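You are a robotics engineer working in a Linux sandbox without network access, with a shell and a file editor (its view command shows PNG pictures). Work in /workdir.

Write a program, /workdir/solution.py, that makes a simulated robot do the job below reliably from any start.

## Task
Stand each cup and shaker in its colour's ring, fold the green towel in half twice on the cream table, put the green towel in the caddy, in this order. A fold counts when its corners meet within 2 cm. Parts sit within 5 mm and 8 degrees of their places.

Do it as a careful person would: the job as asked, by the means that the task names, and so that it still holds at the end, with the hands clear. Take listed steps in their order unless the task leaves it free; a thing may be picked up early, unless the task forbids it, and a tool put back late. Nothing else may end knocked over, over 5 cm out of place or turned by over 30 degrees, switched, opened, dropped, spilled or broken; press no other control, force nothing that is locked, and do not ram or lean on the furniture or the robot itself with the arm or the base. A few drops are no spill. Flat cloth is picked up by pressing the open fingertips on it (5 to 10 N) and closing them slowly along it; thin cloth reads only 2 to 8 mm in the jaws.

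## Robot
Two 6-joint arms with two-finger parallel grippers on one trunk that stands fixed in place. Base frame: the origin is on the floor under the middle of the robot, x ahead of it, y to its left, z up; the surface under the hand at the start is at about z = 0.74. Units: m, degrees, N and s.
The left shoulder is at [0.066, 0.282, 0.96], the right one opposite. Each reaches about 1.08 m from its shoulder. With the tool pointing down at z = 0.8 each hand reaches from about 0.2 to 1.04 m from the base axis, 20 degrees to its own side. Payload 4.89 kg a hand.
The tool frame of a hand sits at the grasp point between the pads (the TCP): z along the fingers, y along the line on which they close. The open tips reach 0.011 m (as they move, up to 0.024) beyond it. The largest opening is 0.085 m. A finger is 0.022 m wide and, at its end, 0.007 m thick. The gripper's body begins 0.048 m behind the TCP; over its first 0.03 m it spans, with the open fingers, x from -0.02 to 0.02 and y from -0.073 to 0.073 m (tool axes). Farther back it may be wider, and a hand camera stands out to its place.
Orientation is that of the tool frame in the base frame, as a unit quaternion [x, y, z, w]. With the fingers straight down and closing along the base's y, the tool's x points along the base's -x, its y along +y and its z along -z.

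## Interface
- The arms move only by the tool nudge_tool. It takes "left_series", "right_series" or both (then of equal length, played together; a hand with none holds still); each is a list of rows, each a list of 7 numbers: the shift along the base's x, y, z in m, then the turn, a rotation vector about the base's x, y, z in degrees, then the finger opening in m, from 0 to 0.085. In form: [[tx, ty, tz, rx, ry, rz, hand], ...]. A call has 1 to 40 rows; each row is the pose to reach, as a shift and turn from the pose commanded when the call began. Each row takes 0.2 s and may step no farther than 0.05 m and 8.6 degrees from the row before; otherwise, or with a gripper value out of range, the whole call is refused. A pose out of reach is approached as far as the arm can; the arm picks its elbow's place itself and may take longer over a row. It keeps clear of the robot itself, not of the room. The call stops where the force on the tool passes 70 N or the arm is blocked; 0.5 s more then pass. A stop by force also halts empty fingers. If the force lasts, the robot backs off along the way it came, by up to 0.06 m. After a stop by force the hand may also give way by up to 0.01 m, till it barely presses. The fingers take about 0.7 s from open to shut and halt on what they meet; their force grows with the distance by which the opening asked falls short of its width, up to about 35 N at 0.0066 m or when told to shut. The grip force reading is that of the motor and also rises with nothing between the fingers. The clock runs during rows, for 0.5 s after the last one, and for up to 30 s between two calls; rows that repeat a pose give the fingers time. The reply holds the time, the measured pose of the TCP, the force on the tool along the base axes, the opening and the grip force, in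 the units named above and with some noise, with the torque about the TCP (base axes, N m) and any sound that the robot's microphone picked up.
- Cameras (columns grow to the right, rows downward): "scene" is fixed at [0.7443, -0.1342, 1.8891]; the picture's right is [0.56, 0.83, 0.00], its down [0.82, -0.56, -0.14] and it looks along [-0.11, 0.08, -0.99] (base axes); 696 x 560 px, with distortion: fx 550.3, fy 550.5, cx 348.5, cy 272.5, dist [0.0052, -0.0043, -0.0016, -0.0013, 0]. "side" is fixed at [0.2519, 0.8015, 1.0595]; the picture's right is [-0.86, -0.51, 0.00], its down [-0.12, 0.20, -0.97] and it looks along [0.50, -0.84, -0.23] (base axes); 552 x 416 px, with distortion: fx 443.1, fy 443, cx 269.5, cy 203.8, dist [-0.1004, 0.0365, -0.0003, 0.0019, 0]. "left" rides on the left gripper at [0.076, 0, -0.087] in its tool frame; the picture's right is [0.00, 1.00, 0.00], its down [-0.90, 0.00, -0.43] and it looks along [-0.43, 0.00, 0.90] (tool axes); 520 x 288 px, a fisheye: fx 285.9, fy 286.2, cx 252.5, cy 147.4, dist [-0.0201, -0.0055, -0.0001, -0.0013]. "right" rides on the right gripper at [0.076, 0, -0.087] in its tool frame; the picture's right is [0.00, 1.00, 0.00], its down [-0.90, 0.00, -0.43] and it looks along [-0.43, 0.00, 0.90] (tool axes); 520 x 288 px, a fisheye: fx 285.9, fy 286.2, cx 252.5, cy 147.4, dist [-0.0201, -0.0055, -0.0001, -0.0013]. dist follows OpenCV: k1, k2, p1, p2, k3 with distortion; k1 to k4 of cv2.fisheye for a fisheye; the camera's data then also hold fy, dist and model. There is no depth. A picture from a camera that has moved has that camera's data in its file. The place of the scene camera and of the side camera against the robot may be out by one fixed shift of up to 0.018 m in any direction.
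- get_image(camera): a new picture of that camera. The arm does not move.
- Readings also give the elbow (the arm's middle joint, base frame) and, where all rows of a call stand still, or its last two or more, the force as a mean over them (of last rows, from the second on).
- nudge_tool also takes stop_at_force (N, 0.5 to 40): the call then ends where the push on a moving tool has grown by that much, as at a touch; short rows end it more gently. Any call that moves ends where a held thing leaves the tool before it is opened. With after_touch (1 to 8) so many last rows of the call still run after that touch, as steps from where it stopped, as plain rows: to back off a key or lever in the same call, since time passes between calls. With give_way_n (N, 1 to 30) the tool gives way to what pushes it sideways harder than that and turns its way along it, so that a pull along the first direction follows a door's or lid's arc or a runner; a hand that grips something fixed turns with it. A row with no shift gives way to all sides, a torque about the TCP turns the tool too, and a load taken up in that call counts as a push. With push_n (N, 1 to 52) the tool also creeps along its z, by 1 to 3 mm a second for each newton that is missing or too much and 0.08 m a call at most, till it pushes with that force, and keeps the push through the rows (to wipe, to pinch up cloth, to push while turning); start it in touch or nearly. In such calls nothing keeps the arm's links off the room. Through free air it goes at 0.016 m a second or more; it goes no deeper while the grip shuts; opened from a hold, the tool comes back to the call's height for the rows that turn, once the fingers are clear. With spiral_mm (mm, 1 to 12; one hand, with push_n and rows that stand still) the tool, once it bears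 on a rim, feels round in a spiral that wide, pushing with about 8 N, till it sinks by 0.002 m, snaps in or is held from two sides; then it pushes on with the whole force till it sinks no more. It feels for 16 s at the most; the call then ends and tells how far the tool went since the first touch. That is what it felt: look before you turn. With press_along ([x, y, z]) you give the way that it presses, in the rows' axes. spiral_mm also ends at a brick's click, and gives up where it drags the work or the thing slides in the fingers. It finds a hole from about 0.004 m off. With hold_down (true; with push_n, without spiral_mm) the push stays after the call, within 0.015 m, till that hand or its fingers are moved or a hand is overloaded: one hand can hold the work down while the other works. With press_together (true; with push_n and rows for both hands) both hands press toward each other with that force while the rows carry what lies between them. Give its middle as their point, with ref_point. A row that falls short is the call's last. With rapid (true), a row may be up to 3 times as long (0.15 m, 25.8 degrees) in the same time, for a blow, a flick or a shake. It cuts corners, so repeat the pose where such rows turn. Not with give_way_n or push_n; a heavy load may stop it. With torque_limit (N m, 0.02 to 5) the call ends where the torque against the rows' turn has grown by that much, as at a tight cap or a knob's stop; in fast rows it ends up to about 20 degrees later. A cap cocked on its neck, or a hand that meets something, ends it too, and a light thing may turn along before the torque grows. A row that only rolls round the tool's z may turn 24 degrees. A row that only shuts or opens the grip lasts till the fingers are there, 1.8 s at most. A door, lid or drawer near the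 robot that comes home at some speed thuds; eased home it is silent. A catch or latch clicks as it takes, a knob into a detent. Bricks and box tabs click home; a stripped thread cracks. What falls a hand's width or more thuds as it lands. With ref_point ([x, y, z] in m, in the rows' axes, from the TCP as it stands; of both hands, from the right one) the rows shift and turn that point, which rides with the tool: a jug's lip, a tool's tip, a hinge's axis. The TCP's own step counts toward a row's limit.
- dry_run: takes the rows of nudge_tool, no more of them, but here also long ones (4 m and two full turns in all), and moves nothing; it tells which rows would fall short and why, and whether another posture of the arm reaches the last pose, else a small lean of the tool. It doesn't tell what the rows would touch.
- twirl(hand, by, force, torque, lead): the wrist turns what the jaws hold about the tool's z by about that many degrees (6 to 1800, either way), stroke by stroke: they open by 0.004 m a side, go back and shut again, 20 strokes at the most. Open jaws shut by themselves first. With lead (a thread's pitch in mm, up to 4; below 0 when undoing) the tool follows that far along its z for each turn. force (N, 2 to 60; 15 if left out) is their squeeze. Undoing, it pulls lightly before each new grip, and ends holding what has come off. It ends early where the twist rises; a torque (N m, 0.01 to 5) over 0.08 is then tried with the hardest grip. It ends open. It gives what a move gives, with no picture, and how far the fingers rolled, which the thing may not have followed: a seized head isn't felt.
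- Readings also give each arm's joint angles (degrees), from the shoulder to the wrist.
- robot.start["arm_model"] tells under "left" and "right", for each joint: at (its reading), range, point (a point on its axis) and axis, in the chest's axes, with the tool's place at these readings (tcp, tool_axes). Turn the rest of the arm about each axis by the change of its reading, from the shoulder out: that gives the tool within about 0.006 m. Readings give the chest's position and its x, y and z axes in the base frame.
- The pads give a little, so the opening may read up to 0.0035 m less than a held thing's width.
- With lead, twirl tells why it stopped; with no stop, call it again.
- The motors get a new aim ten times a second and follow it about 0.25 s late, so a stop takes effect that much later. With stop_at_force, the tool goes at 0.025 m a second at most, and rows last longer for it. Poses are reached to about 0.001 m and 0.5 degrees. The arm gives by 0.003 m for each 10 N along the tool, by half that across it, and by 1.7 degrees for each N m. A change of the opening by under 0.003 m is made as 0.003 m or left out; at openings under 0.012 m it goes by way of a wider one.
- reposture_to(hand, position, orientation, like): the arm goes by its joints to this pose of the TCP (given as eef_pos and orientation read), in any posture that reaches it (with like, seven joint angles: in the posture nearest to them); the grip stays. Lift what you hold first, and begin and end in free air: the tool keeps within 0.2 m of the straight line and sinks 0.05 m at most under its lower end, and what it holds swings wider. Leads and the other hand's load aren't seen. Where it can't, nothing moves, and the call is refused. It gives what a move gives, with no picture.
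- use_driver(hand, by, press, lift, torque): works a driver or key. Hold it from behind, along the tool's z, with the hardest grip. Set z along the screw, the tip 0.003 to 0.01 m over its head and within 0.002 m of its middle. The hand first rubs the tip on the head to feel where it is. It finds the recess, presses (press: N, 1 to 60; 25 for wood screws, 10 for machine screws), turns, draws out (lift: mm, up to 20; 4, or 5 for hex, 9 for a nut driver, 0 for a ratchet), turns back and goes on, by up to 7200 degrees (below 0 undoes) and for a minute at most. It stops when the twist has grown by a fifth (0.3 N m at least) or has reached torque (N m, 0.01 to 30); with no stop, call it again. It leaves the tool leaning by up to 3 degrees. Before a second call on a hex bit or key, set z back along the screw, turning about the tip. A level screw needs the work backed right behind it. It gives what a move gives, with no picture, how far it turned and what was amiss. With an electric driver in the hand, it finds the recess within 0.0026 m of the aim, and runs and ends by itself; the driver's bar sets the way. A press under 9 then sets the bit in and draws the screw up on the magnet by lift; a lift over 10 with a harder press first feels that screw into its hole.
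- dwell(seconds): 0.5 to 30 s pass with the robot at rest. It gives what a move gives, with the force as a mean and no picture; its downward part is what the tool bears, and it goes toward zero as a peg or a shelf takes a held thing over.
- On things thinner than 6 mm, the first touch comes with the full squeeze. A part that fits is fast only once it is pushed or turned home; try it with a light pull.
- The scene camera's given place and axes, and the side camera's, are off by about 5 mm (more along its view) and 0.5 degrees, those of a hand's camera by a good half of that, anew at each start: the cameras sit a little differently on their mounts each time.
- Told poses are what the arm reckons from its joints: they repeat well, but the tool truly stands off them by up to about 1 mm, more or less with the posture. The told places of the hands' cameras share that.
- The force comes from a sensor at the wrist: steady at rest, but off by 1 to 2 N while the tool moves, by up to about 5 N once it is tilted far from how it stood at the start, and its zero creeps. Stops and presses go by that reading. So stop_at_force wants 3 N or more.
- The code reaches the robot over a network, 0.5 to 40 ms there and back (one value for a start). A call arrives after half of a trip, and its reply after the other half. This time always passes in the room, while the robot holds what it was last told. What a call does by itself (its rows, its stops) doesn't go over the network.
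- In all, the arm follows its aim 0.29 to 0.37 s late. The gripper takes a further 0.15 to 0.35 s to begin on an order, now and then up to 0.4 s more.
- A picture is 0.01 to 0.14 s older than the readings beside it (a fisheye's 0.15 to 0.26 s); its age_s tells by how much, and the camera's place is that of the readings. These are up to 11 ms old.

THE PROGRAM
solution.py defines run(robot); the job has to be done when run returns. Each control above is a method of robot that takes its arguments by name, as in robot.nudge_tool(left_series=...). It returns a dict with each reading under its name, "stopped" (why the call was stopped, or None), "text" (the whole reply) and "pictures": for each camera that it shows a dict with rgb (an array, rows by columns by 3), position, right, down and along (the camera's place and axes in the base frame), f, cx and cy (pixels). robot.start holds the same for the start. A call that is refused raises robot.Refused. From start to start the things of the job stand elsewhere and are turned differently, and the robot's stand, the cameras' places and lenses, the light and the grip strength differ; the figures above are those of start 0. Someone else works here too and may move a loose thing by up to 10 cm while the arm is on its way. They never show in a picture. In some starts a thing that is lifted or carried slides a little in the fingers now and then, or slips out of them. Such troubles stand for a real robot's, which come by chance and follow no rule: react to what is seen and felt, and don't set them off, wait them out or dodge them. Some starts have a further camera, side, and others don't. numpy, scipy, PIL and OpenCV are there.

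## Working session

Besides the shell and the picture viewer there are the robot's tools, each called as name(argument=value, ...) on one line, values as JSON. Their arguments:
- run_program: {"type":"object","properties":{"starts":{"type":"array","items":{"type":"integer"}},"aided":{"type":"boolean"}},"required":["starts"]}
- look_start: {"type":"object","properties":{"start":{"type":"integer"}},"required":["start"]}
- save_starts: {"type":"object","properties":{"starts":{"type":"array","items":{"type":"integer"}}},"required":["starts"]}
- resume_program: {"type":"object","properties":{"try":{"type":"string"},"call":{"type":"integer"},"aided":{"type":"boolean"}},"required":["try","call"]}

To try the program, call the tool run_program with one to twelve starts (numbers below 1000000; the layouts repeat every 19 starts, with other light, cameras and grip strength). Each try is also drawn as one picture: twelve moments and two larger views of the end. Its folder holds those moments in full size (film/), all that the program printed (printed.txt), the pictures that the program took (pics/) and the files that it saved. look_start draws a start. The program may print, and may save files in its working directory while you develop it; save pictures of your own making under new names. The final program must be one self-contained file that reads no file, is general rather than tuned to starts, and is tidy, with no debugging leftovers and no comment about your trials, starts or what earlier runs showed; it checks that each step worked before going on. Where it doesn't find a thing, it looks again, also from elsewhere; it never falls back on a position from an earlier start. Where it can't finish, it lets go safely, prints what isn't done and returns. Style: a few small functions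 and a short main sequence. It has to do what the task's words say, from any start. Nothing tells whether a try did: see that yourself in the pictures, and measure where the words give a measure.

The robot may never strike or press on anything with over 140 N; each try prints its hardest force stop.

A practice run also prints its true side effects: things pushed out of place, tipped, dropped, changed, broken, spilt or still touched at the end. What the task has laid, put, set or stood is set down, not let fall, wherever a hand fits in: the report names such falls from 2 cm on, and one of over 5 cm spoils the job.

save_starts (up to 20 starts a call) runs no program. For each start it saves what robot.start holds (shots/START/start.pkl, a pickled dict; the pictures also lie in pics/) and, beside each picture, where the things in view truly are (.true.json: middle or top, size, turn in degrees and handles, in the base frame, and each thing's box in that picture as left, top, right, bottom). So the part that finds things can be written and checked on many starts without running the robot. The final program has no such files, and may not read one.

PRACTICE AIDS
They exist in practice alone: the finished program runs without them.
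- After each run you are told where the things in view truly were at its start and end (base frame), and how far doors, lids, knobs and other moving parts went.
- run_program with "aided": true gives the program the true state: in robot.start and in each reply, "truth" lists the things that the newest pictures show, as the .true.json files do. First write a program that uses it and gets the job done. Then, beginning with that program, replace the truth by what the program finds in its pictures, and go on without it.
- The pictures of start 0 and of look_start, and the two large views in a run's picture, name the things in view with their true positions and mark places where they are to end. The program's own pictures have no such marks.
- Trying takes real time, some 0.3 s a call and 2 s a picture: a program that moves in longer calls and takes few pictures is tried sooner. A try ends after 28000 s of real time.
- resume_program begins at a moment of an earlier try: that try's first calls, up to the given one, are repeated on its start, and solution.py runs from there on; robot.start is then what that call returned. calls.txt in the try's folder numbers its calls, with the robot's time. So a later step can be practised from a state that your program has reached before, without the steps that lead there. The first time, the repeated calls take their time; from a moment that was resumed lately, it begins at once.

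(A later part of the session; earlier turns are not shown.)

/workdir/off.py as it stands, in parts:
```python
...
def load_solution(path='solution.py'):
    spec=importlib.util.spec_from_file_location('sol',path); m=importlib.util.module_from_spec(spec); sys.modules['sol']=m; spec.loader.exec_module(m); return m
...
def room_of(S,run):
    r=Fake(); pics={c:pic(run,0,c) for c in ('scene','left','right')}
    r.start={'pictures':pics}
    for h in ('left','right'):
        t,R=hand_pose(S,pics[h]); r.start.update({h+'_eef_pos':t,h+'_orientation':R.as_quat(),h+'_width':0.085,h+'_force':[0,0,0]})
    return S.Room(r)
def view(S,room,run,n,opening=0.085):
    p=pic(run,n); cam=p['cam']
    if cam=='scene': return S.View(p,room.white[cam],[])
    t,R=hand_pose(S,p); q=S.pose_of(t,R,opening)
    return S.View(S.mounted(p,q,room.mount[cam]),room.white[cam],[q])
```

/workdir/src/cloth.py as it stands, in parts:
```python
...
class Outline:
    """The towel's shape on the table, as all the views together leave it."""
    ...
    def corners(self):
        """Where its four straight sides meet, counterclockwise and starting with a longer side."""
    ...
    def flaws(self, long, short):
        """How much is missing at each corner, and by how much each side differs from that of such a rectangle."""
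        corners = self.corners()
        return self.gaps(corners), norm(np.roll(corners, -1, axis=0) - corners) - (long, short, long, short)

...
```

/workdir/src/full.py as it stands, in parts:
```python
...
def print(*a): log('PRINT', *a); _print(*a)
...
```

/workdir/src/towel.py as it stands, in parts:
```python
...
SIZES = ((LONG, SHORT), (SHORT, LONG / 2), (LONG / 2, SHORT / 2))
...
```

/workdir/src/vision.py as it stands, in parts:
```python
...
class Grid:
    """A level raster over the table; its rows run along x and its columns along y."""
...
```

View /workdir/v/o.png

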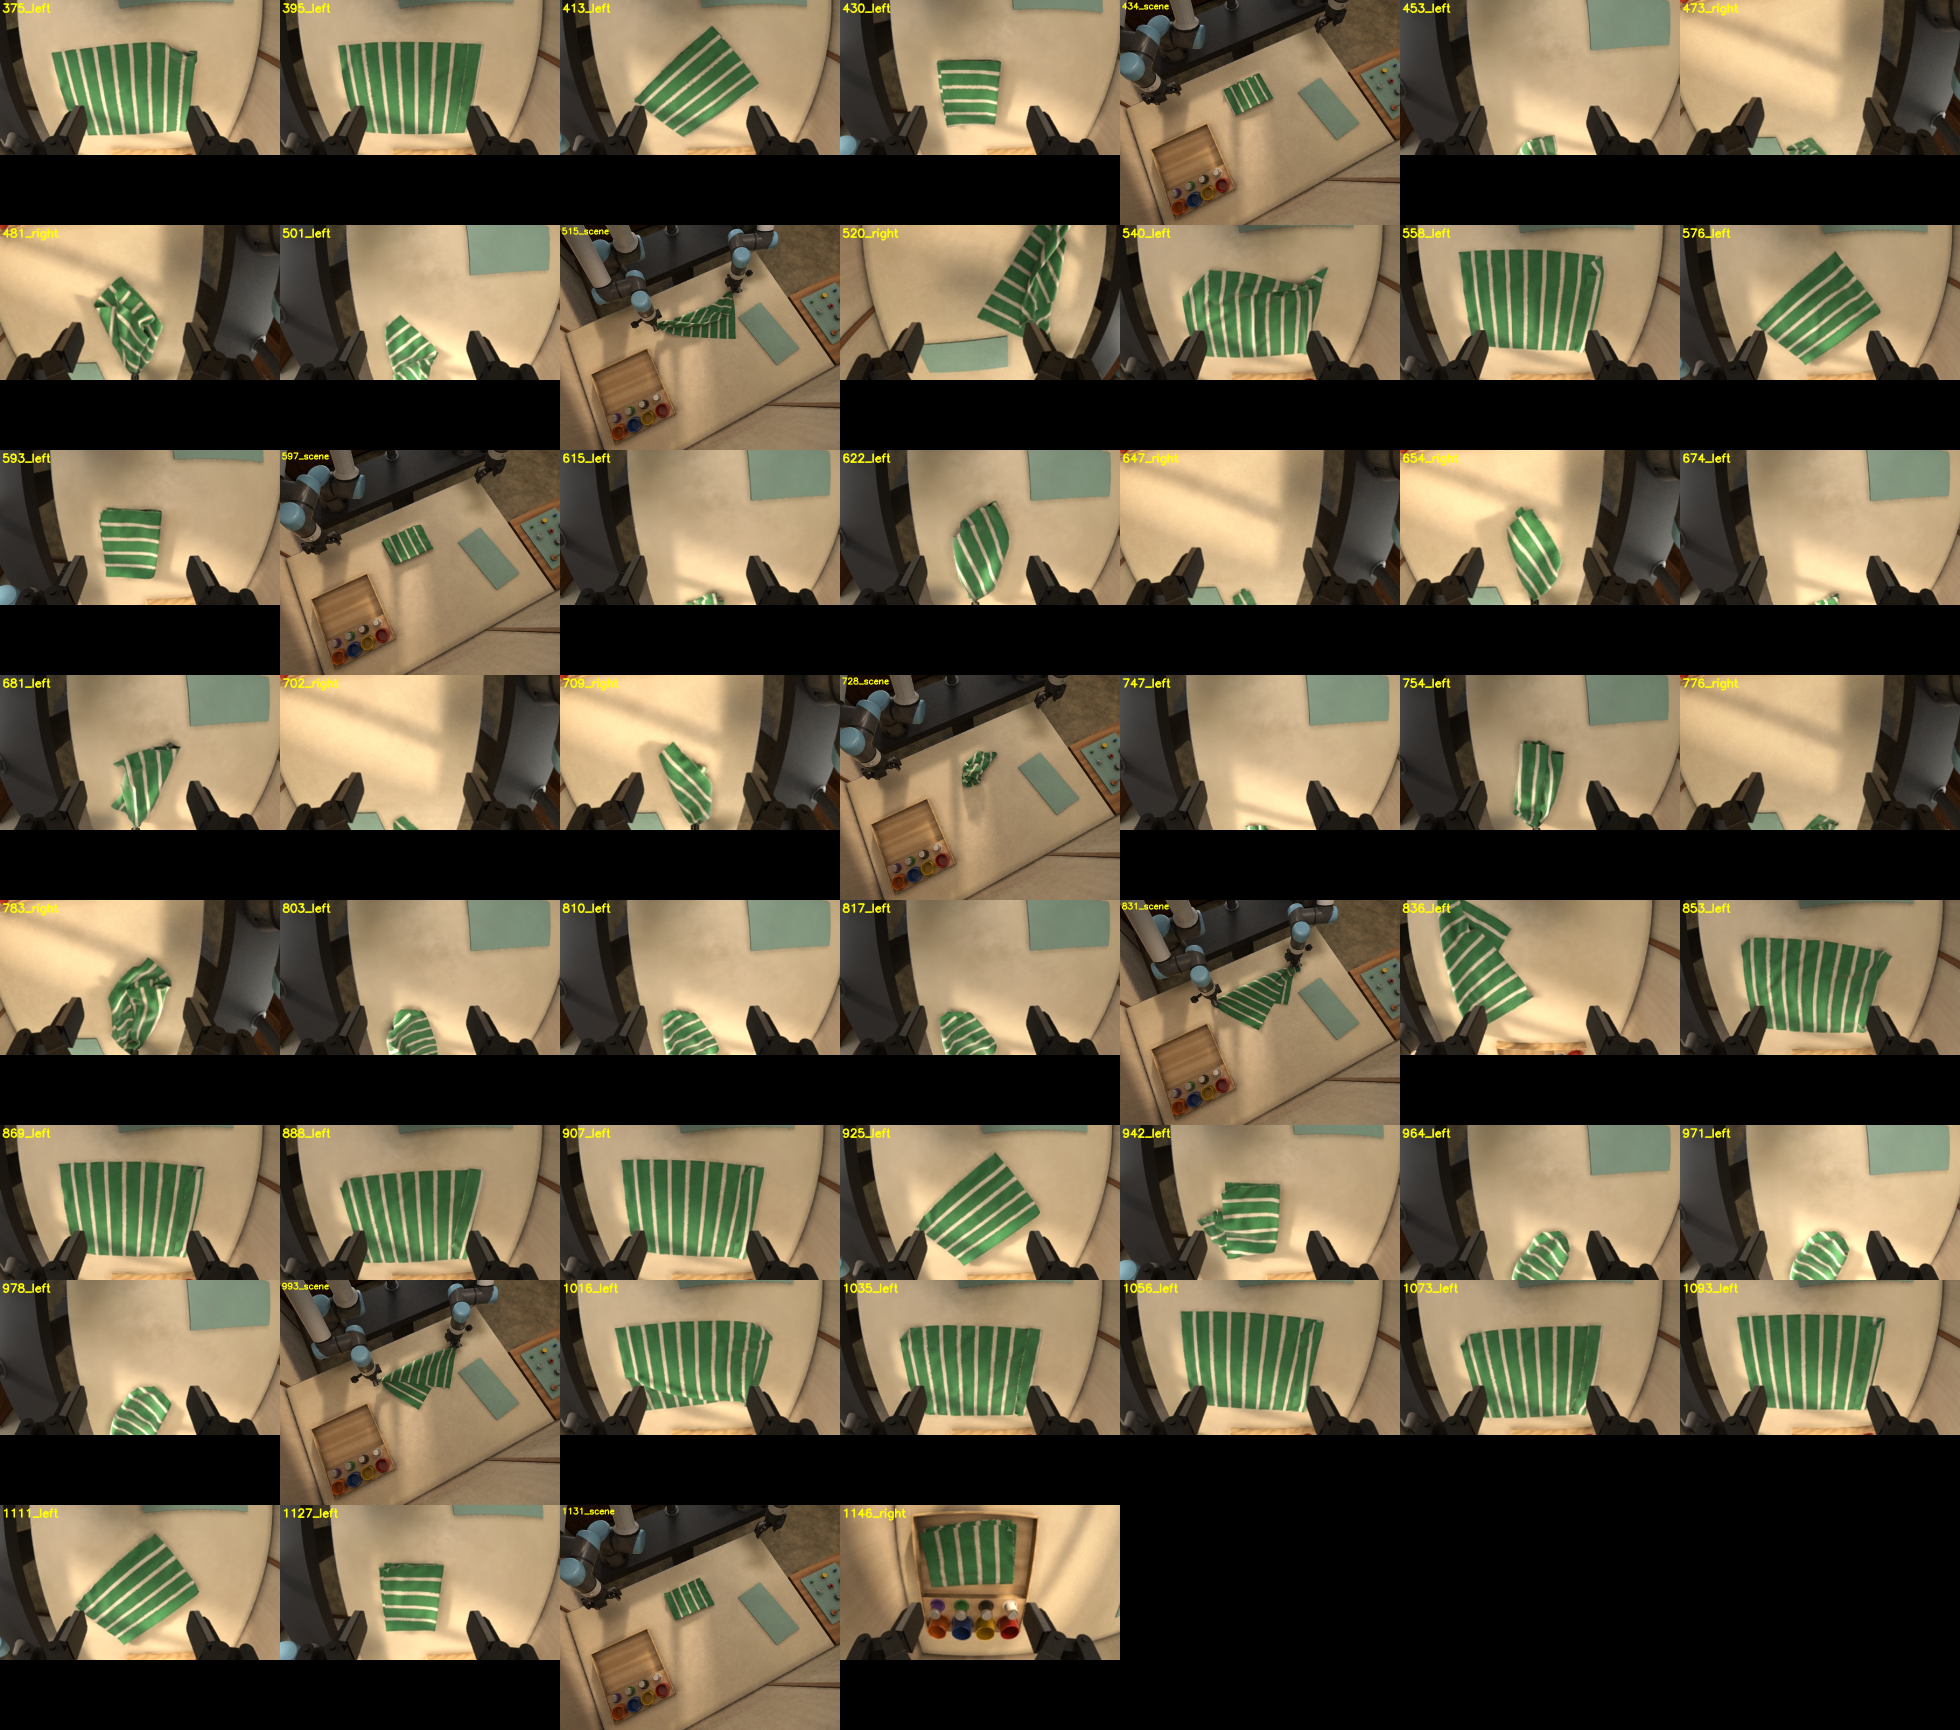

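```bash
cd /workdir && cat > pm2.py <<'EOF'
import sys,cv2,glob,json,numpy as np
run=sys.argv[1]; cols,w=int(sys.argv[2]),int(sys.argv[3]); h=int(w*288/520)
ims=[]
for n in sys.argv[4:]:
    r=run
    if ':' in n: s,n=n.split(':'); r=run.split('start')[0]+'start'+s
    for f in sorted(glob.glob(f'runs/{r}/pics/{int(n):03d}_*.png')):
        im=cv2.imread(f)
        if 'scene' in f: im=im[90:378,90:610]
        im=cv2.resize(im,(w,h),interpolation=cv2.INTER_AREA)
        cv2.putText(im,r.split('start')[1]+' '+f.split('/')[-1][:-4],(4,14),0,0.45,(0,255,255),1); ims.append(im)
while len(ims)%cols: ims.append(np.zeros_like(ims[0]))
cv2.imwrite('v/o.png',np.vstack([np.hstack(ims[i:i+cols]) for i in range(0,len(ims),cols)]))
EOF
python3 pm2.py 036_start194 7 270 314 331 346 351 368 371 388 395 416 423 450 457 478 485 509 524 532 552 560 579 595 600 618 642 658 676 693 717 732 737 755 772 789 806 823 845 866 873 892 916 939 955 200:349 200:403 200:420 200:437 200:456 200:478 200:486 200:506 200:513 200:533 200:559 200:582 200:600 200:619 200:636 200:654 200:671 200:694 200:715 200:737 200:754 200:770 200:786 200:809 200:816 200:837 200:857 200:872
```

```text
(no output)
```

View /workdir/v/o.png

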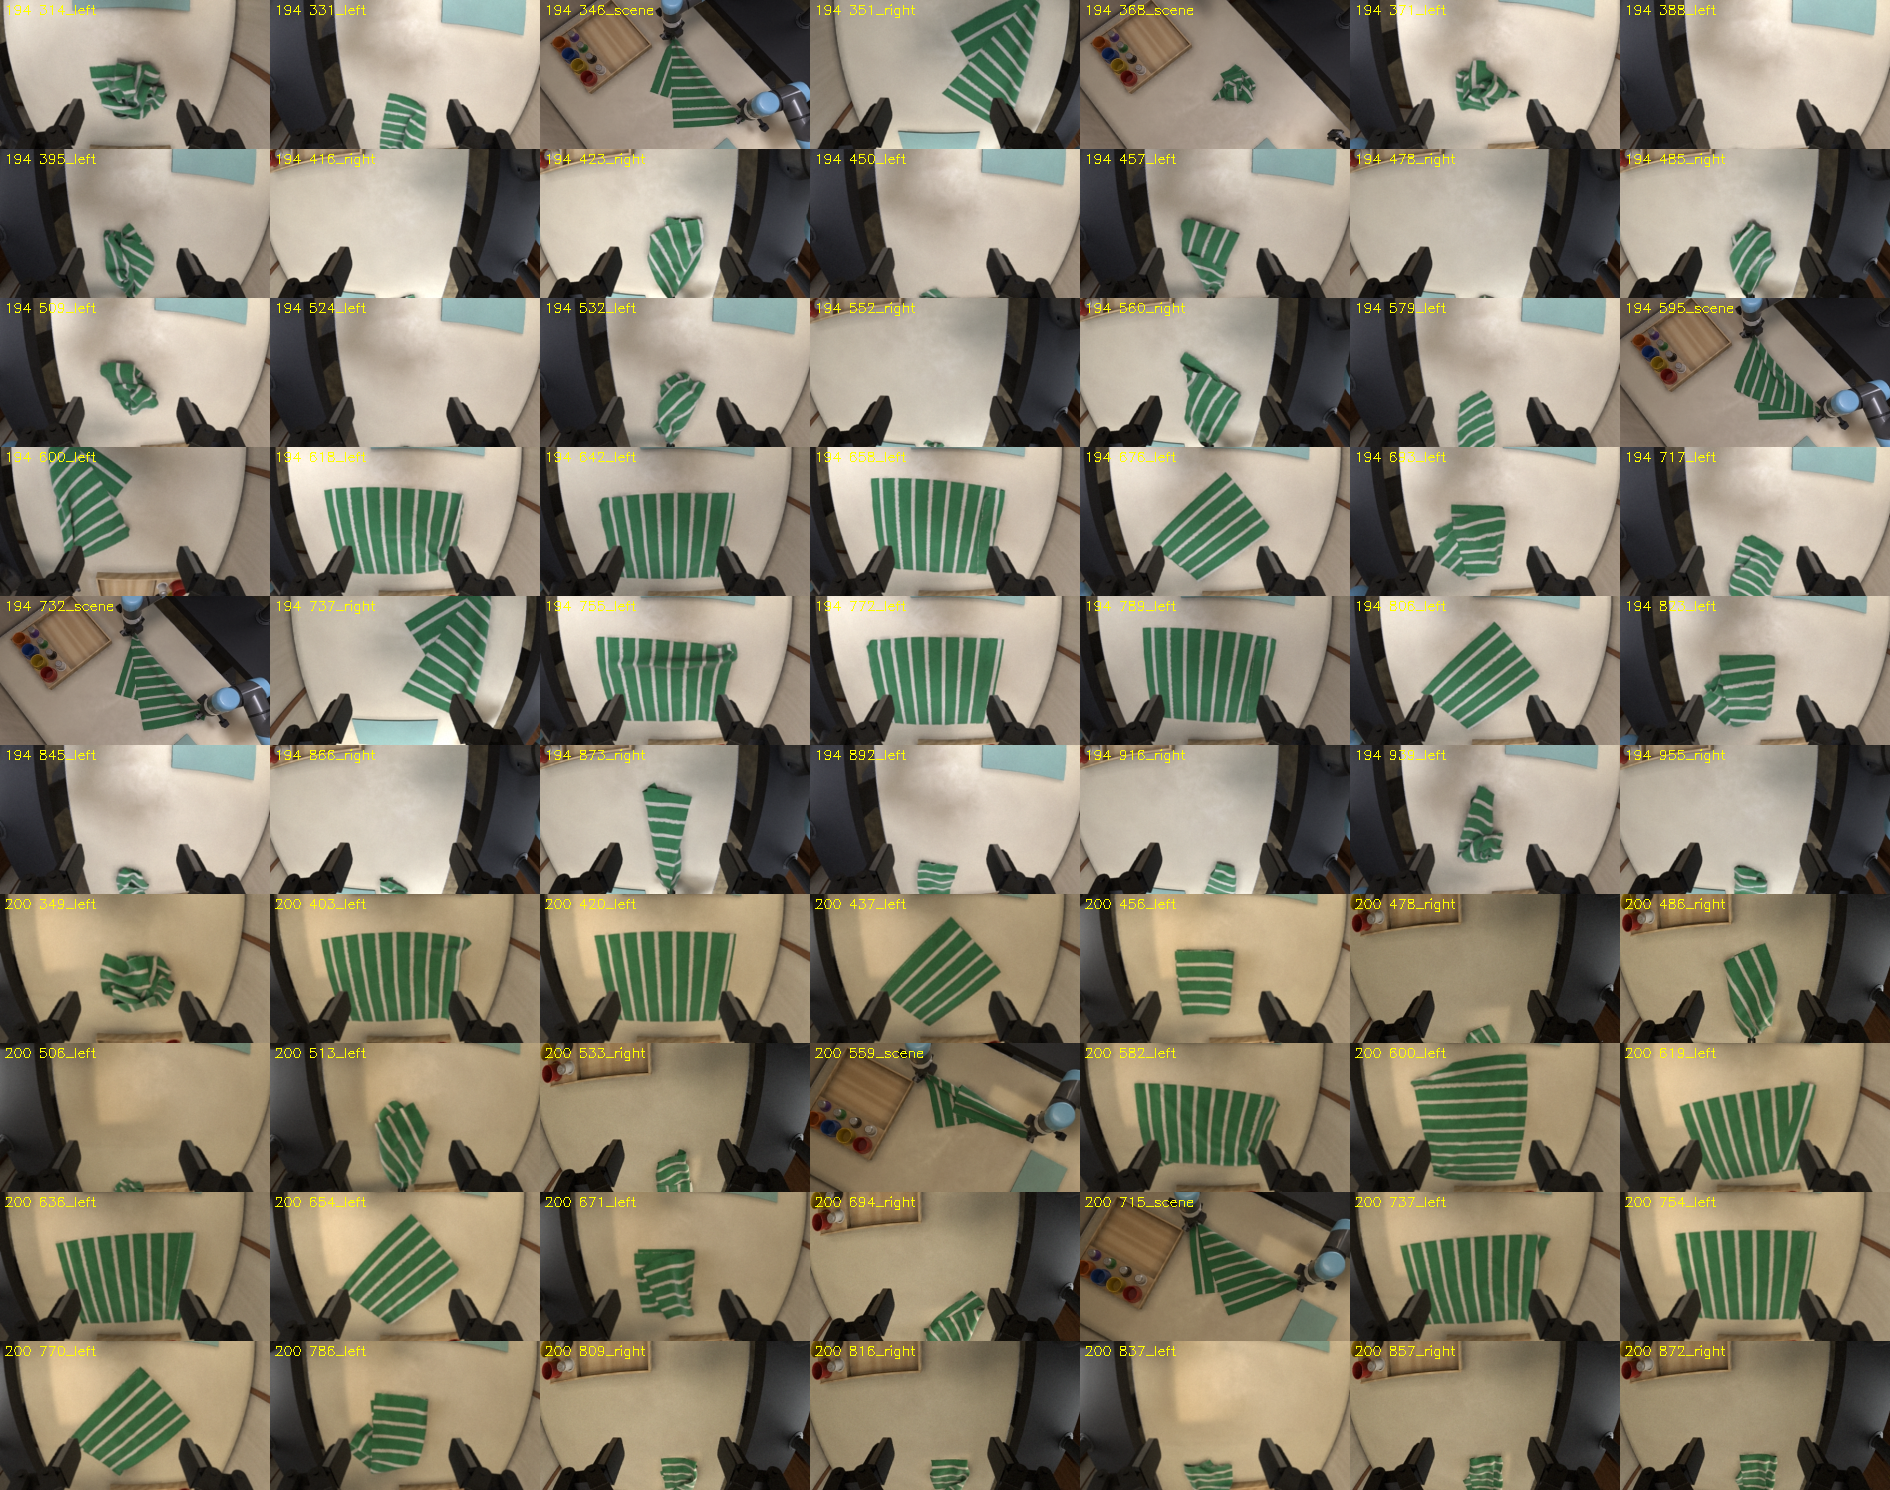

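```bash
cd /workdir; grep -l IRON src/*.py; for f in 16 17; do echo "## exp$f"; cat src/exp$f.py; done; grep -n "force" src/exp1[0-5].py | head -20; grep -l IRON runs/*/log.txt | sed 's/_start.*//' | uniq -c
```

```text
## exp16

CUT[0] = 2100
RNG = np.random.default_rng(START + 900)
def pick(*a): return a[RNG.integers(len(a))]
_length = Outline.edge_length
def edge_length(s, way):
    r = _length(s, way); log('NOTE edge', way, TAG[0].split('/')[-1], mm(r), 'far', mm(_length(s, 0)), 'area %.2f' % (s.area / LONG / SHORT), 'true', apart(tc3(ROOM[0])), 'z', mm(tc3(ROOM[0])[:, 2] - 0.741)); return r
Outline.edge_length = edge_length
trace('unroll')
LAYERS = []
_turn2 = turn_abreast
def turn_abreast(room, goal):
    _turn2(room, goal)
    if TAG[0].endswith('/fold'):
        c = tc3(room); LAYERS[:] = sorted(([0, 3], [1, 2]), key=lambda e: -c[e, :2].mean(0) @ heading(315))
def rows(room, widths, hands=HANDS):
    rises = tip_reach((widths[1:] + widths[:-1]) / 2) - tip_reach(widths[0])
    room.move({h: [opened(raised(room.at[h], z), w) for z, w in zip(rises, widths[1:])] for h in hands})
def trial(room, k, site, W):
    inset, (w, phase), force, steps = pick(0.003, 0.009), pick((0.051, 0), (0.04, 0), (0.046, 0.0098), (0.06, 0)), pick(5.0, 10.5), pick(4, 10)
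    c0 = tc3(room)[:, :2]; n = heading(315); low, top = [sorted(e, key=lambda i: c0[i] @ across(n)) for e in LAYERS]
    u = unit(c0[top[1]] - c0[top[0]]); n = -across(u); edge = c0[top].mean(0) + (site + phase) * u
    P = dict(left=edge_pinch(edge, n, w, inset), right=edge_pinch(edge + W * n, -n, w, 0.013))
    if k == 0: poise(room, P)
    press(room, P, force); M = [np.round(np.array(room.reply[h + '_moment'])[:2] @ heading(P[h].yaw), 3).item() for h in HANDS]; F = round(room.force('left')[2], 1)
    t = room.reply['t']; rows(room, np.append(np.linspace(w, 0.013, steps + 1), 0)); t = room.reply['t'] - t
    def drawn():
        c = tc3(room)[:, :2]; return [mm((c[e] - c0[e]) @ u * (1, -1)) for e in (top, low)]
    w0 = room.width('left'); F2 = round(room.force('left')[2], 1); z = room.at['left'][2]
    room.move({h: [raised(room.at[h], 0.015)] for h in HANDS}, step=0.02); w1 = room.width('left'); room.pictures('scene', 'left'); d1 = drawn()
    room.move({h: [raised(room.at[h], 0.02)] for h in HANDS}, step=0.02); w2 = [room.width(h) for h in HANDS]; room.pictures('scene', 'left'); d2 = drawn()
    room.move({h: [raised(room.at[h], z - room.at[h][2])] for h in HANDS}, step=0.012, stop_at_force=10)
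    rows(room, np.array([0.004, 0.02, 0.035, 0.05, 0.062, 0.072, 0.08]))
    room.move({h: [raised(room.at[h], 0.03)] for h in HANDS}); room.pictures('scene')
    stagger = (c0[top].mean(0) - c0[low].mean(0)) @ -n
    log('RES', dict(k=k, site=mm(site), inset=mm(inset), w=mm(w), force=force, steps=steps, stagger=mm(stagger), along=mm((c0[low].mean(0) - c0[top].mean(0)) @ u), length=mm([norm(c0[e[0]] - c0[e[1]]) for e in (top, low)]),
                    M=M, F=[float(F), float(F2)], t=round(t, 1), widths=[round(1e3 * x, 1) for x in (w0, w1, *w2)], d1=d1, d2=d2, left=drawn()))
def put_towel_away(room):
    tag('T')
    for attempt in range(3):
        try:
            outline = fold(room, lay_out(room), 0); check_fold(outline, 1, 0.005); break
        except Mishap as e: print('Trying again:', e); let_go_of_towel(room)
    tag('T trials'); c = tc3(room)[:, :2]; W = norm(halving_line(outline, 1)['right'] - c[LAYERS[1]].mean(0))
    for k, site in enumerate((0, 2, -2, 4, -4, 0, 2, -2, 4, -4, 0, 0)):
        trial(room, k, site * 0.0196, W)
    room.grip(HANDS, 0.08)
## exp17

CUT[0] = 2500
_length = Outline.edge_length
def edge_length(s, way):
    r = _length(s, way); log('NOTE edge', way, TAG[0].split('/')[-1], mm(r), 'far', mm(_length(s, 0)), 'area %.2f' % (s.area / LONG / SHORT), 'true', apart(tc3(ROOM[0])), 'z', mm(tc3(ROOM[0])[:, 2] - 0.741)); return r
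Outline.edge_length = edge_length
trace('unroll')
LAYERS = []; FOLDS = [None]; COUNT = [0]
_turn2 = turn_abreast
def turn_abreast(room, goal):
    _turn2(room, goal)
    if TAG[0].endswith('/fold') and FOLDS[0] == 0:
        c = tc3(room); LAYERS[:] = sorted(([0, 3], [1, 2]), key=lambda e: -c[e, :2].mean(0) @ heading(315))
_fold = fold
def fold(room, outline, folds):
    FOLDS[0] = folds
    try: return _fold(room, outline, folds)
    finally: FOLDS[0] = None
_pinch = pinch
def pinch(room, P):
    if FOLDS[0] != 1: return _pinch(room, P)
    v = START + COUNT[0]; COUNT[0] += 1
    w, hands = (0.03, 0.044)[v % 2], (('left',), HANDS)[v // 2 % 2]
    c0 = tc3(room)[:, :2]; n = heading(315); low, top = [sorted(e, key=lambda i: c0[i] @ across(n)) for e in LAYERS]
    u = unit(c0[top[1]] - c0[top[0]]); n = -across(u)
    def drawn():
        room.pictures('scene', 'left'); c = tc3(room)[:, :2]; return np.ravel([mm((c[e] - c0[e]) @ u * (1, -1)) for e in (top, low)]).tolist()
    def widths(): return [round(1e3 * room.width(h), 1) for h in HANDS]
    _pinch(room, P); w1, d1 = widths(), drawn()
    room.move({h: [raised(room.at[h], -0.007)] for h in hands})
    nip(room, {h: replace(room.pinches[h], opening=w) for h in hands}, 0.009)
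    w2, d2 = widths(), drawn()
    p = P['left'].xy
    log('RATCHET', mm(w), '+'.join(hands), 'inset', mm([(p - c0[e].mean(0)) @ n for e in (top, low)]), 'off', mm([(p - c0[e].mean(0)) @ u for e in (top, low)]), 'first', w1, d1, 'second', w2, d2)
    if holding(room) != list(HANDS): raise Mishap('lost in ratchet')
def put_towel_away(room):
    tag('T')
    for attempt in range(6):
        try:
            outline = lay_out(room)
            for folds in (0, 1):
                outline = fold(room, outline, folds)
                check_fold(outline, folds + 1, 0.003)
            log('TOWEL folded', apart(tc3(room)))
            if COUNT[0] >= 2:
                locate_caddy(room); stow(room, outline); check_stowed(room); log('TOWEL DONE', apart(tc3(room))); return
        except Mishap as e: print('Trying again:', e); let_go_of_towel(room)
src/exp11.py:24:    lay_under(room, tail, 180, LONG, top, how); force = room.force('left')[1] - room.force('right')[1]
src/exp11.py:30:        log('RES', name, how.z, how.loose, h[0], 'k', k, 'w', w, 'calls', calls, 'dirt', dirt, 'held', rel(LAST['held'][k], h), 'land', x, 'F', round(force / 2, 1), 'tail', mm(t[h] - tail - (0, SIDE[h] * SHORT / 2)), 'moved', mm(t2[h] - t[h]))
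src/exp12.py:22:    w, force, method = pick(0.036, 0.048, 0.06) + 0.008 * folds, pick(5, 10), pick('ol', 'pn'); P = {h: replace(p, opening=w) for h, p in P0.items()}
src/exp12.py:23:    press(room, P, force); M = [np.round(np.array(room.reply[h + '_moment'])[:2] @ heading(P[h].yaw), 3).item() for h in HANDS]; F = [round(room.force(h)[2], 1) for h in HANDS]
src/exp12.py:26:    else: room.move({h: [opened(room.at[h], x) for x in np.linspace(w, 0.014, 8)[1:]] for h in HANDS}, push_n=force)
src/exp12.py:27:    F2 = [round(room.force(h)[2], 1) for h in HANDS]; W = mm([room.width(h) for h in HANDS])
src/exp12.py:31:    log('RES', folds, w, force, method, 'M', M, 'F', F, F2, W, 'ideal', round(500 * (w - 0.014)), 'drawn', *drawn(before, shut), 'left', *drawn(before, after))
src/exp14.py:31:def press(room, pinches, force=PRESS):
src/exp14.py:34:    free = {h: room.force(h)[2] for h in pinches}
src/exp14.py:35:    room.move({h: [p.pose(0.0)] for h, p in pinches.items()}, step=0.003, stop_at_force=3)
src/exp14.py:38:        excess = {h: room.force(h)[2] - free[h] - 1.5 for h in pinches}
```

```bash
cd /workdir && cat > t_rej.py <<'EOF'
from off import *
S=load_solution()
ims=[]
for s,n in ((200,456),(196,430),(196,593),(196,1127),(200,671),(190,None),(191,None),(192,None),(193,None),(195,None),(198,None),(201,None)):
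    run=f'036_start{s}'; room=room_of(S,run)
    if n is None:
        ls=sorted(int(f.split('/')[-1].split('_')[0]) for f in glob.glob(f'runs/{run}/pics/*_left.png')); n=ls[-1]
    vs=[view(S,room,run,n),view(S,room,run,n+1)]
    o=S.Outline(vs,room.table)
    g,e=o.flaws(*S.SIZES[2]); print(s,n,np.round(g*1000),np.round(e*1000),np.round(o.corners(),3).tolist())
    G=S.Grid(o.centre,(0.12,0.15),0.001)
    im=np.hstack([G.view(v.picture,v.picture['rgb'],0.744)[:,:,::-1][::-1,::-1] for v in vs[:1]]).copy()
    cv2.putText(im,f'{s} {n}',(4,14),0,0.5,(0,0,255),1); ims.append(cv2.resize(im,None,fx=1.5,fy=1.5))
cv2.imwrite('v/o.png',np.vstack([np.hstack(ims[i:i+4]) for i in range(0,12,4)]))
EOF
python3 t_rej.py
```

```text
200 456 [ 5. 10. 16.  9.] [ 6.  9. -8.  4.] [[0.377, 0.159], [0.372, -0.083], [0.547, -0.069], [0.547, 0.159]]
196 430 [10.  6.  7.  4.] [-4.  7. -4. 12.] [[0.366, -0.043], [0.378, -0.275], [0.552, -0.275], [0.545, -0.043]]
196 593 [17.  8.  5.  4.] [22.  3. -5. 10.] [[0.373, -0.036], [0.38, -0.293], [0.549, -0.276], [0.549, -0.046]]
196 1127 [13.  7.  4.  4.] [-1.  3.  4. 15.] [[0.371, -0.034], [0.378, -0.269], [0.547, -0.279], [0.553, -0.038]]
200 671 [13.  5. 31.  4.] [-1. 14. 23.  7.] [[0.373, 0.155], [0.373, -0.08], [0.552, -0.103], [0.547, 0.155]]
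190 383 [4. 7. 4. 3.] [2. 4. 2. 8.] [[0.372, 0.109], [0.376, -0.129], [0.547, -0.129], [0.547, 0.109]]
191 422 [5. 2. 4. 5.] [4. 5. 4. 8.] [[0.372, 0.111], [0.376, -0.129], [0.547, -0.129], [0.547, 0.111]]
192 361 [4. 1. 4. 6.] [2. 2. 2. 9.] [[0.371, 0.009], [0.379, -0.229], [0.547, -0.229], [0.547, 0.009]]
193 494 [5. 5. 3. 4.] [-6.  5. -6.  8.] [[0.374, 0.007], [0.378, -0.223], [0.549, -0.223], [0.549, 0.007]]
195 419 [5. 5. 5. 3.] [ 2.  6.  2. 10.] [[0.372, 0.113], [0.377, -0.125], [0.549, -0.125], [0.549, 0.113]]
198 442 [5. 8. 6. 7.] [ 4.  6.  4. 10.] [[0.37, 0.111], [0.375, -0.129], [0.547, -0.129], [0.547, 0.111]]
201 552 [4. 3. 4. 7.] [ 2.  5.  2. 10.] [[0.369, 0.16], [0.378, -0.078], [0.55, -0.074], [0.546, 0.163]]
```

View /workdir/v/o.png

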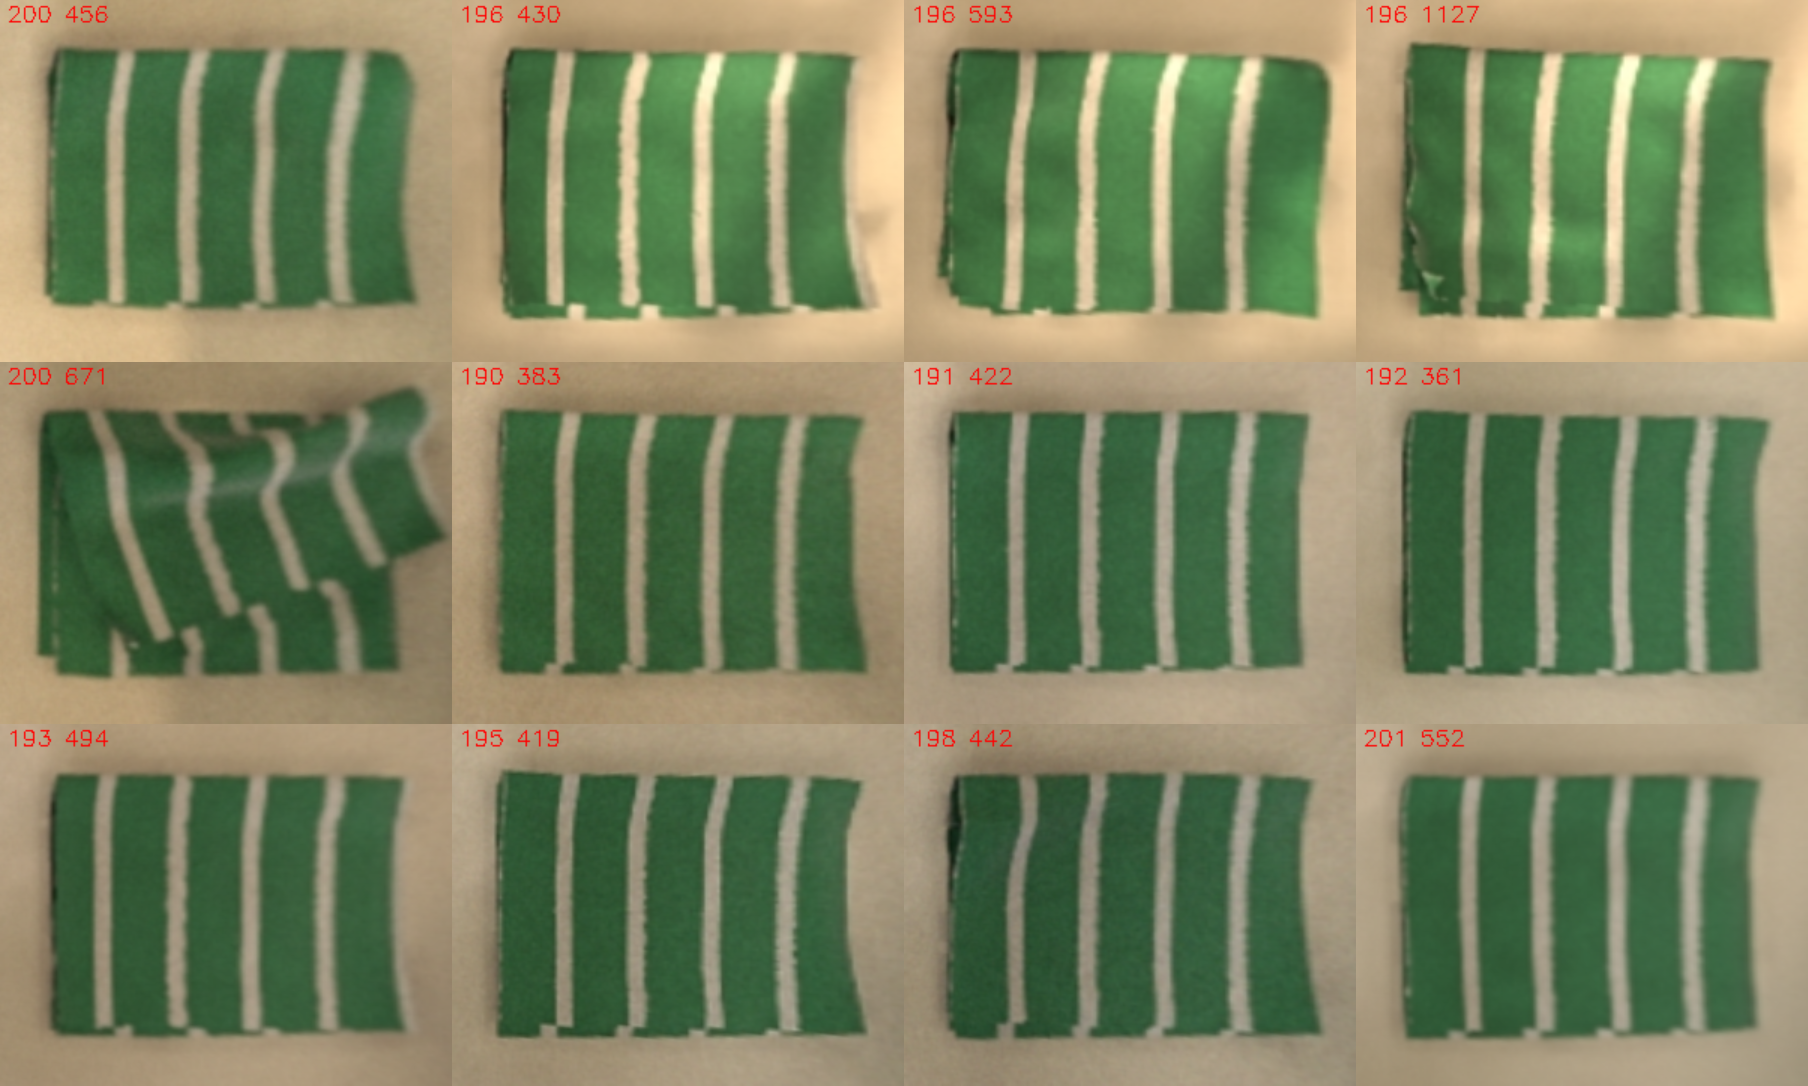

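```bash
cd /workdir && grep -l "RES" runs/03*/log.txt | sed 's/_start.*//' | uniq -c; python3 - <<'EOF'
import glob,re,ast,numpy as np
rows=[]
for f in sorted(glob.glob('runs/030_start*/log.txt')):
    for l in open(f):
        if l.startswith('RES'):
            try: d=ast.literal_eval(re.sub(r'np\.\w+\(([^)]*)\)',r'\1',l[4:]))
            except Exception as e: print(l[:200]); break
            d['s']=f.split('start')[1].split('/')[0]; rows.append(d)
print(len(rows))
for d in rows:
    if d['site']==0: print(d['s'],'k',d['k'],'in',d['inset'],'w',d['w'],'F',d['force'],'st',d['steps'],'stag',d['stagger'],d['widths'],'d1',d['d1'],'left',d['left'])
import collections
for key in ('force','w','inset','steps'):
    c=collections.defaultdict(list)
    for d in rows: c[d[key]].append((d['widths'][1]<3.3,d['widths'][1]>8))
    print(key,{k:(len(v),np.round(np.mean(v,0),2).tolist()) for k,v in sorted(c.items())})
c=collections.defaultdict(list)
for d in rows: c[d['w'],d['force']].append((d['widths'][1]<3.3,d['widths'][1]>8))
print({k:(len(v),np.round(np.mean(v,0),2).tolist()) for k,v in sorted(c.items())})
EOF
```

```text
     10 runs/030
120
114 k 0 in 9 w 40 F 5.0 st 10 stag -3 [3.6, 3.6, 3.6, 4.4] d1 [[18, 18], [18, 18]] left [[4, 4], [4, 5]]
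114 k 5 in 3 w 60 F 5.0 st 4 stag 5 [4.0, 4.0, 4.0, 3.6] d1 [[28, 28], [26, 27]] left [[11, 12], [9, 12]]
114 k 10 in 9 w 60 F 5.0 st 4 stag 5 [6.0, 6.0, 6.0, 3.2] d1 [[-7, 32], [-11, 25]] left [[-15, 1], [-19, -2]]
114 k 11 in 9 w 46 F 10.5 st 4 stag 7 [5.6, 5.6, 5.6, 3.2] d1 [[-10, 8], [-10, 16]] left [[-14, -23], [-18, -7]]
116 k 0 in 9 w 51 F 10.5 st 4 stag 4 [4.7, 3.1, 3.1, 3.6] d1 [[20, 19], [19, 16]] left [[11, 11], [10, 8]]
116 k 5 in 3 w 40 F 10.5 st 4 stag 4 [3.9, 3.9, 3.9, 2.9] d1 [[15, 10], [15, 13]] left [[10, 8], [12, 10]]
116 k 10 in 3 w 60 F 5.0 st 4 stag 6 [7.3, 7.5, 7.5, 3.6] d1 [[11, 18], [9, 11]] left [[12, -5], [11, -11]]
116 k 11 in 3 w 51 F 10.5 st 4 stag 9 [4.4, 3.9, 3.9, 12.0] d1 [[-1, 18], [0, 18]] left [[6, 1], [6, 0]]
119 k 0 in 3 w 51 F 5.0 st 4 stag 7 [2.1, 2.1, 2.1, 4.8] d1 [[16, 17], [15, 16]] left [[20, 19], [18, 19]]
119 k 5 in 9 w 46 F 5.0 st 4 stag 23 [5.3, 4.8, 4.8, 7.6] d1 [[10, -14], [11, 5]] left [[-2, -36], [0, -15]]
119 k 10 in 9 w 60 F 10.5 st 10 stag 18 [10.5, 10.1, 10.1, 11.1] d1 [[29, 24], [28, 13]] left [[9, 17], [11, 6]]
119 k 11 in 9 w 51 F 5.0 st 10 stag 16 [10.5, 10.1, 10.1, 9.7] d1 [[14, 10], [14, 10]] left [[-11, -4], [-9, -4]]
120 k 0 in 9 w 46 F 10.5 st 4 stag -2 [6.8, 6.8, 6.8, 4.0] d1 [[11, 23], [12, 23]] left [[-1, 9], [0, 10]]
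120 k 5 in 9 w 60 F 5.0 st 10 stag 0 [7.2, 7.2, 7.2, 7.2] d1 [[36, 3], [28, -9]] left [[32, -10], [25, -23]]
120 k 10 in 9 w 40 F 10.5 st 10 stag 0 [4.8, 3.6, 3.6, 2.3] d1 [[-1, 21], [-2, -5]] left [[-29, 22], [-29, 17]]
120 k 11 in 3 w 51 F 5.0 st 10 stag 0 [2.9, 2.9, 2.9, 3.6] d1 [[12, 26], [12, -7]] left [[1, 28], [1, 0]]
123 k 0 in 3 w 40 F 10.5 st 10 stag -2 [2.3, 2.3, 2.3, 5.2] d1 [[18, 16], [18, 16]] left [[5, 27], [-1, 27]]
123 k 5 in 3 w 40 F 10.5 st 4 stag -17 [3.1, 2.9, 2.9, 2.9] d1 [[21, -4], [15, -8]] left [[31, -5], [24, -8]]
123 k 10 in 3 w 40 F 10.5 st 10 stag -3 [6.8, 2.1, 2.1, 3.9] d1 [[7, 1], [7, -1]] left [[6, 1], [7, -1]]
123 k 11 in 3 w 51 F 5.0 st 10 stag -4 [2.3, 2.3, 2.3, 2.9] d1 [[2, -1], [4, -2]] left [[1, -14], [3, -17]]
128 k 0 in 9 w 60 F 10.5 st 4 stag 10 [11.1, 10.7, 10.7, 4.8] d1 [[21, 25], [22, 23]] left [[9, 14], [11, 11]]
128 k 5 in 3 w 40 F 5.0 st 4 stag 15 [11.1, 10.7, 10.7, 4.8] d1 [[18, 16], [18, 13]] left [[7, 2], [6, 0]]
128 k 10 in 3 w 60 F 10.5 st 10 stag 11 [56.1, 0.0, 0.0, 0.0] d1 [[0, 0], [6, -2]] left [[-11, 22], [-4, 21]]
128 k 11 in 3 w 46 F 10.5 st 10 stag 6 [2.3, 2.3, 2.3, 2.1] d1 [[-3, 15], [-3, -6]] left [[-2, 30], [-2, 5]]
129 k 0 in 9 w 60 F 5.0 st 10 stag 1 [5.3, 4.9, 4.9, 3.2] d1 [[33, 21], [24, 20]] left [[19, 1], [11, 1]]
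129 k 5 in 3 w 60 F 10.5 st 10 stag 2 [5.6, 3.2, 3.2, 4.6] d1 [[10, 23], [6, -12]] left [[5, -4], [2, -41]]
129 k 10 in 3 w 46 F 10.5 st 10 stag 15 [4.6, 3.8, 3.8, 2.1] d1 [[5, 10], [6, 2]] left [[-7, 2], [-7, -11]]
129 k 11 in 9 w 51 F 5.0 st 4 stag 18 [2.4, 2.4, 2.4, 3.5] d1 [[14, 10], [16, 11]] left [[28, -2], [29, -1]]
130 k 0 in 3 w 51 F 10.5 st 4 stag 1 [4.1, 1.9, 1.9, 4.8] d1 [[18, 19], [17, 19]] left [[4, 45], [2, 40]]
130 k 5 in 9 w 46 F 10.5 st 10 stag 0 [4.8, 4.8, 4.8, 5.3] d1 [[7, 17], [12, 10]] left [[-10, -9], [-8, -15]]
130 k 10 in 9 w 46 F 5.0 st 4 stag 4 [4.3, 4.3, 4.3, 4.8] d1 [[17, 9], [18, 9]] left [[31, -10], [31, -9]]
130 k 11 in 9 w 51 F 10.5 st 10 stag 4 [5.3, 5.3, 5.3, 5.5] d1 [[17, 29], [16, 28]] left [[0, 14], [0, 14]]
131 k 0 in 9 w 46 F 10.5 st 10 stag 4 [6.3, 6.3, 6.3, 4.1] d1 [[13, 23], [13, 21]] left [[4, 7], [4, 5]]
131 k 5 in 9 w 51 F 5.0 st 4 stag 2 [7.8, 7.8, 7.8, 4.1] d1 [[30, 26], [29, 28]] left [[10, 14], [10, 16]]
131 k 10 in 9 w 60 F 5.0 st 4 stag 11 [6.3, 5.9, 5.9, 8.1] d1 [[25, 29], [18, 29]] left [[2, 24], [0, 24]]
131 k 11 in 9 w 46 F 5.0 st 4 stag 12 [4.8, 4.8, 4.8, 3.7] d1 [[21, 2], [8, 6]] left [[3, -7], [-9, -3]]
132 k 0 in 3 w 60 F 10.5 st 4 stag -3 [5.1, 4.8, 4.8, 5.1] d1 [[31, 20], [25, 18]] left [[18, 3], [14, 1]]
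132 k 5 in 3 w 46 F 10.5 st 4 stag 5 [3.5, 3.5, 3.5, 4.0] d1 [[12, 1], [11, 0]] left [[17, -12], [16, -13]]
132 k 10 in 9 w 51 F 5.0 st 10 stag 3 [2.4, 2.4, 2.4, 5.6] d1 [[6, 12], [9, 12]] left [[0, -4], [0, -3]]
132 k 11 in 9 w 51 F 5.0 st 10 stag 3 [4.0, 4.0, 4.0, 4.0] d1 [[15, 24], [17, 25]] left [[8, -3], [12, 0]]
force {5.0: (67, [0.39, 0.07]), 10.5: (53, [0.43, 0.09])}
w {40: (27, [0.59, 0.04]), 46: (32, [0.38, 0.0]), 51: (30, [0.5, 0.07]), 60: (31, [0.19, 0.23])}
inset {3: (58, [0.55, 0.05]), 9: (62, [0.27, 0.11])}
steps {4: (62, [0.4, 0.06]), 10: (58, [0.41, 0.1])}
{(40, 5.0): (13, [0.46, 0.08]), (40, 10.5): (14, [0.71, 0.0]), (46, 5.0): (15, [0.47, 0.0]), (46, 10.5): (17, [0.29, 0.0]), (51, 5.0): (18, [0.5, 0.11]), (51, 10.5): (12, [0.5, 0.0]), (60, 5.0): (21, [0.19, 0.1]), (60, 10.5): (10, [0.2, 0.5])}
```

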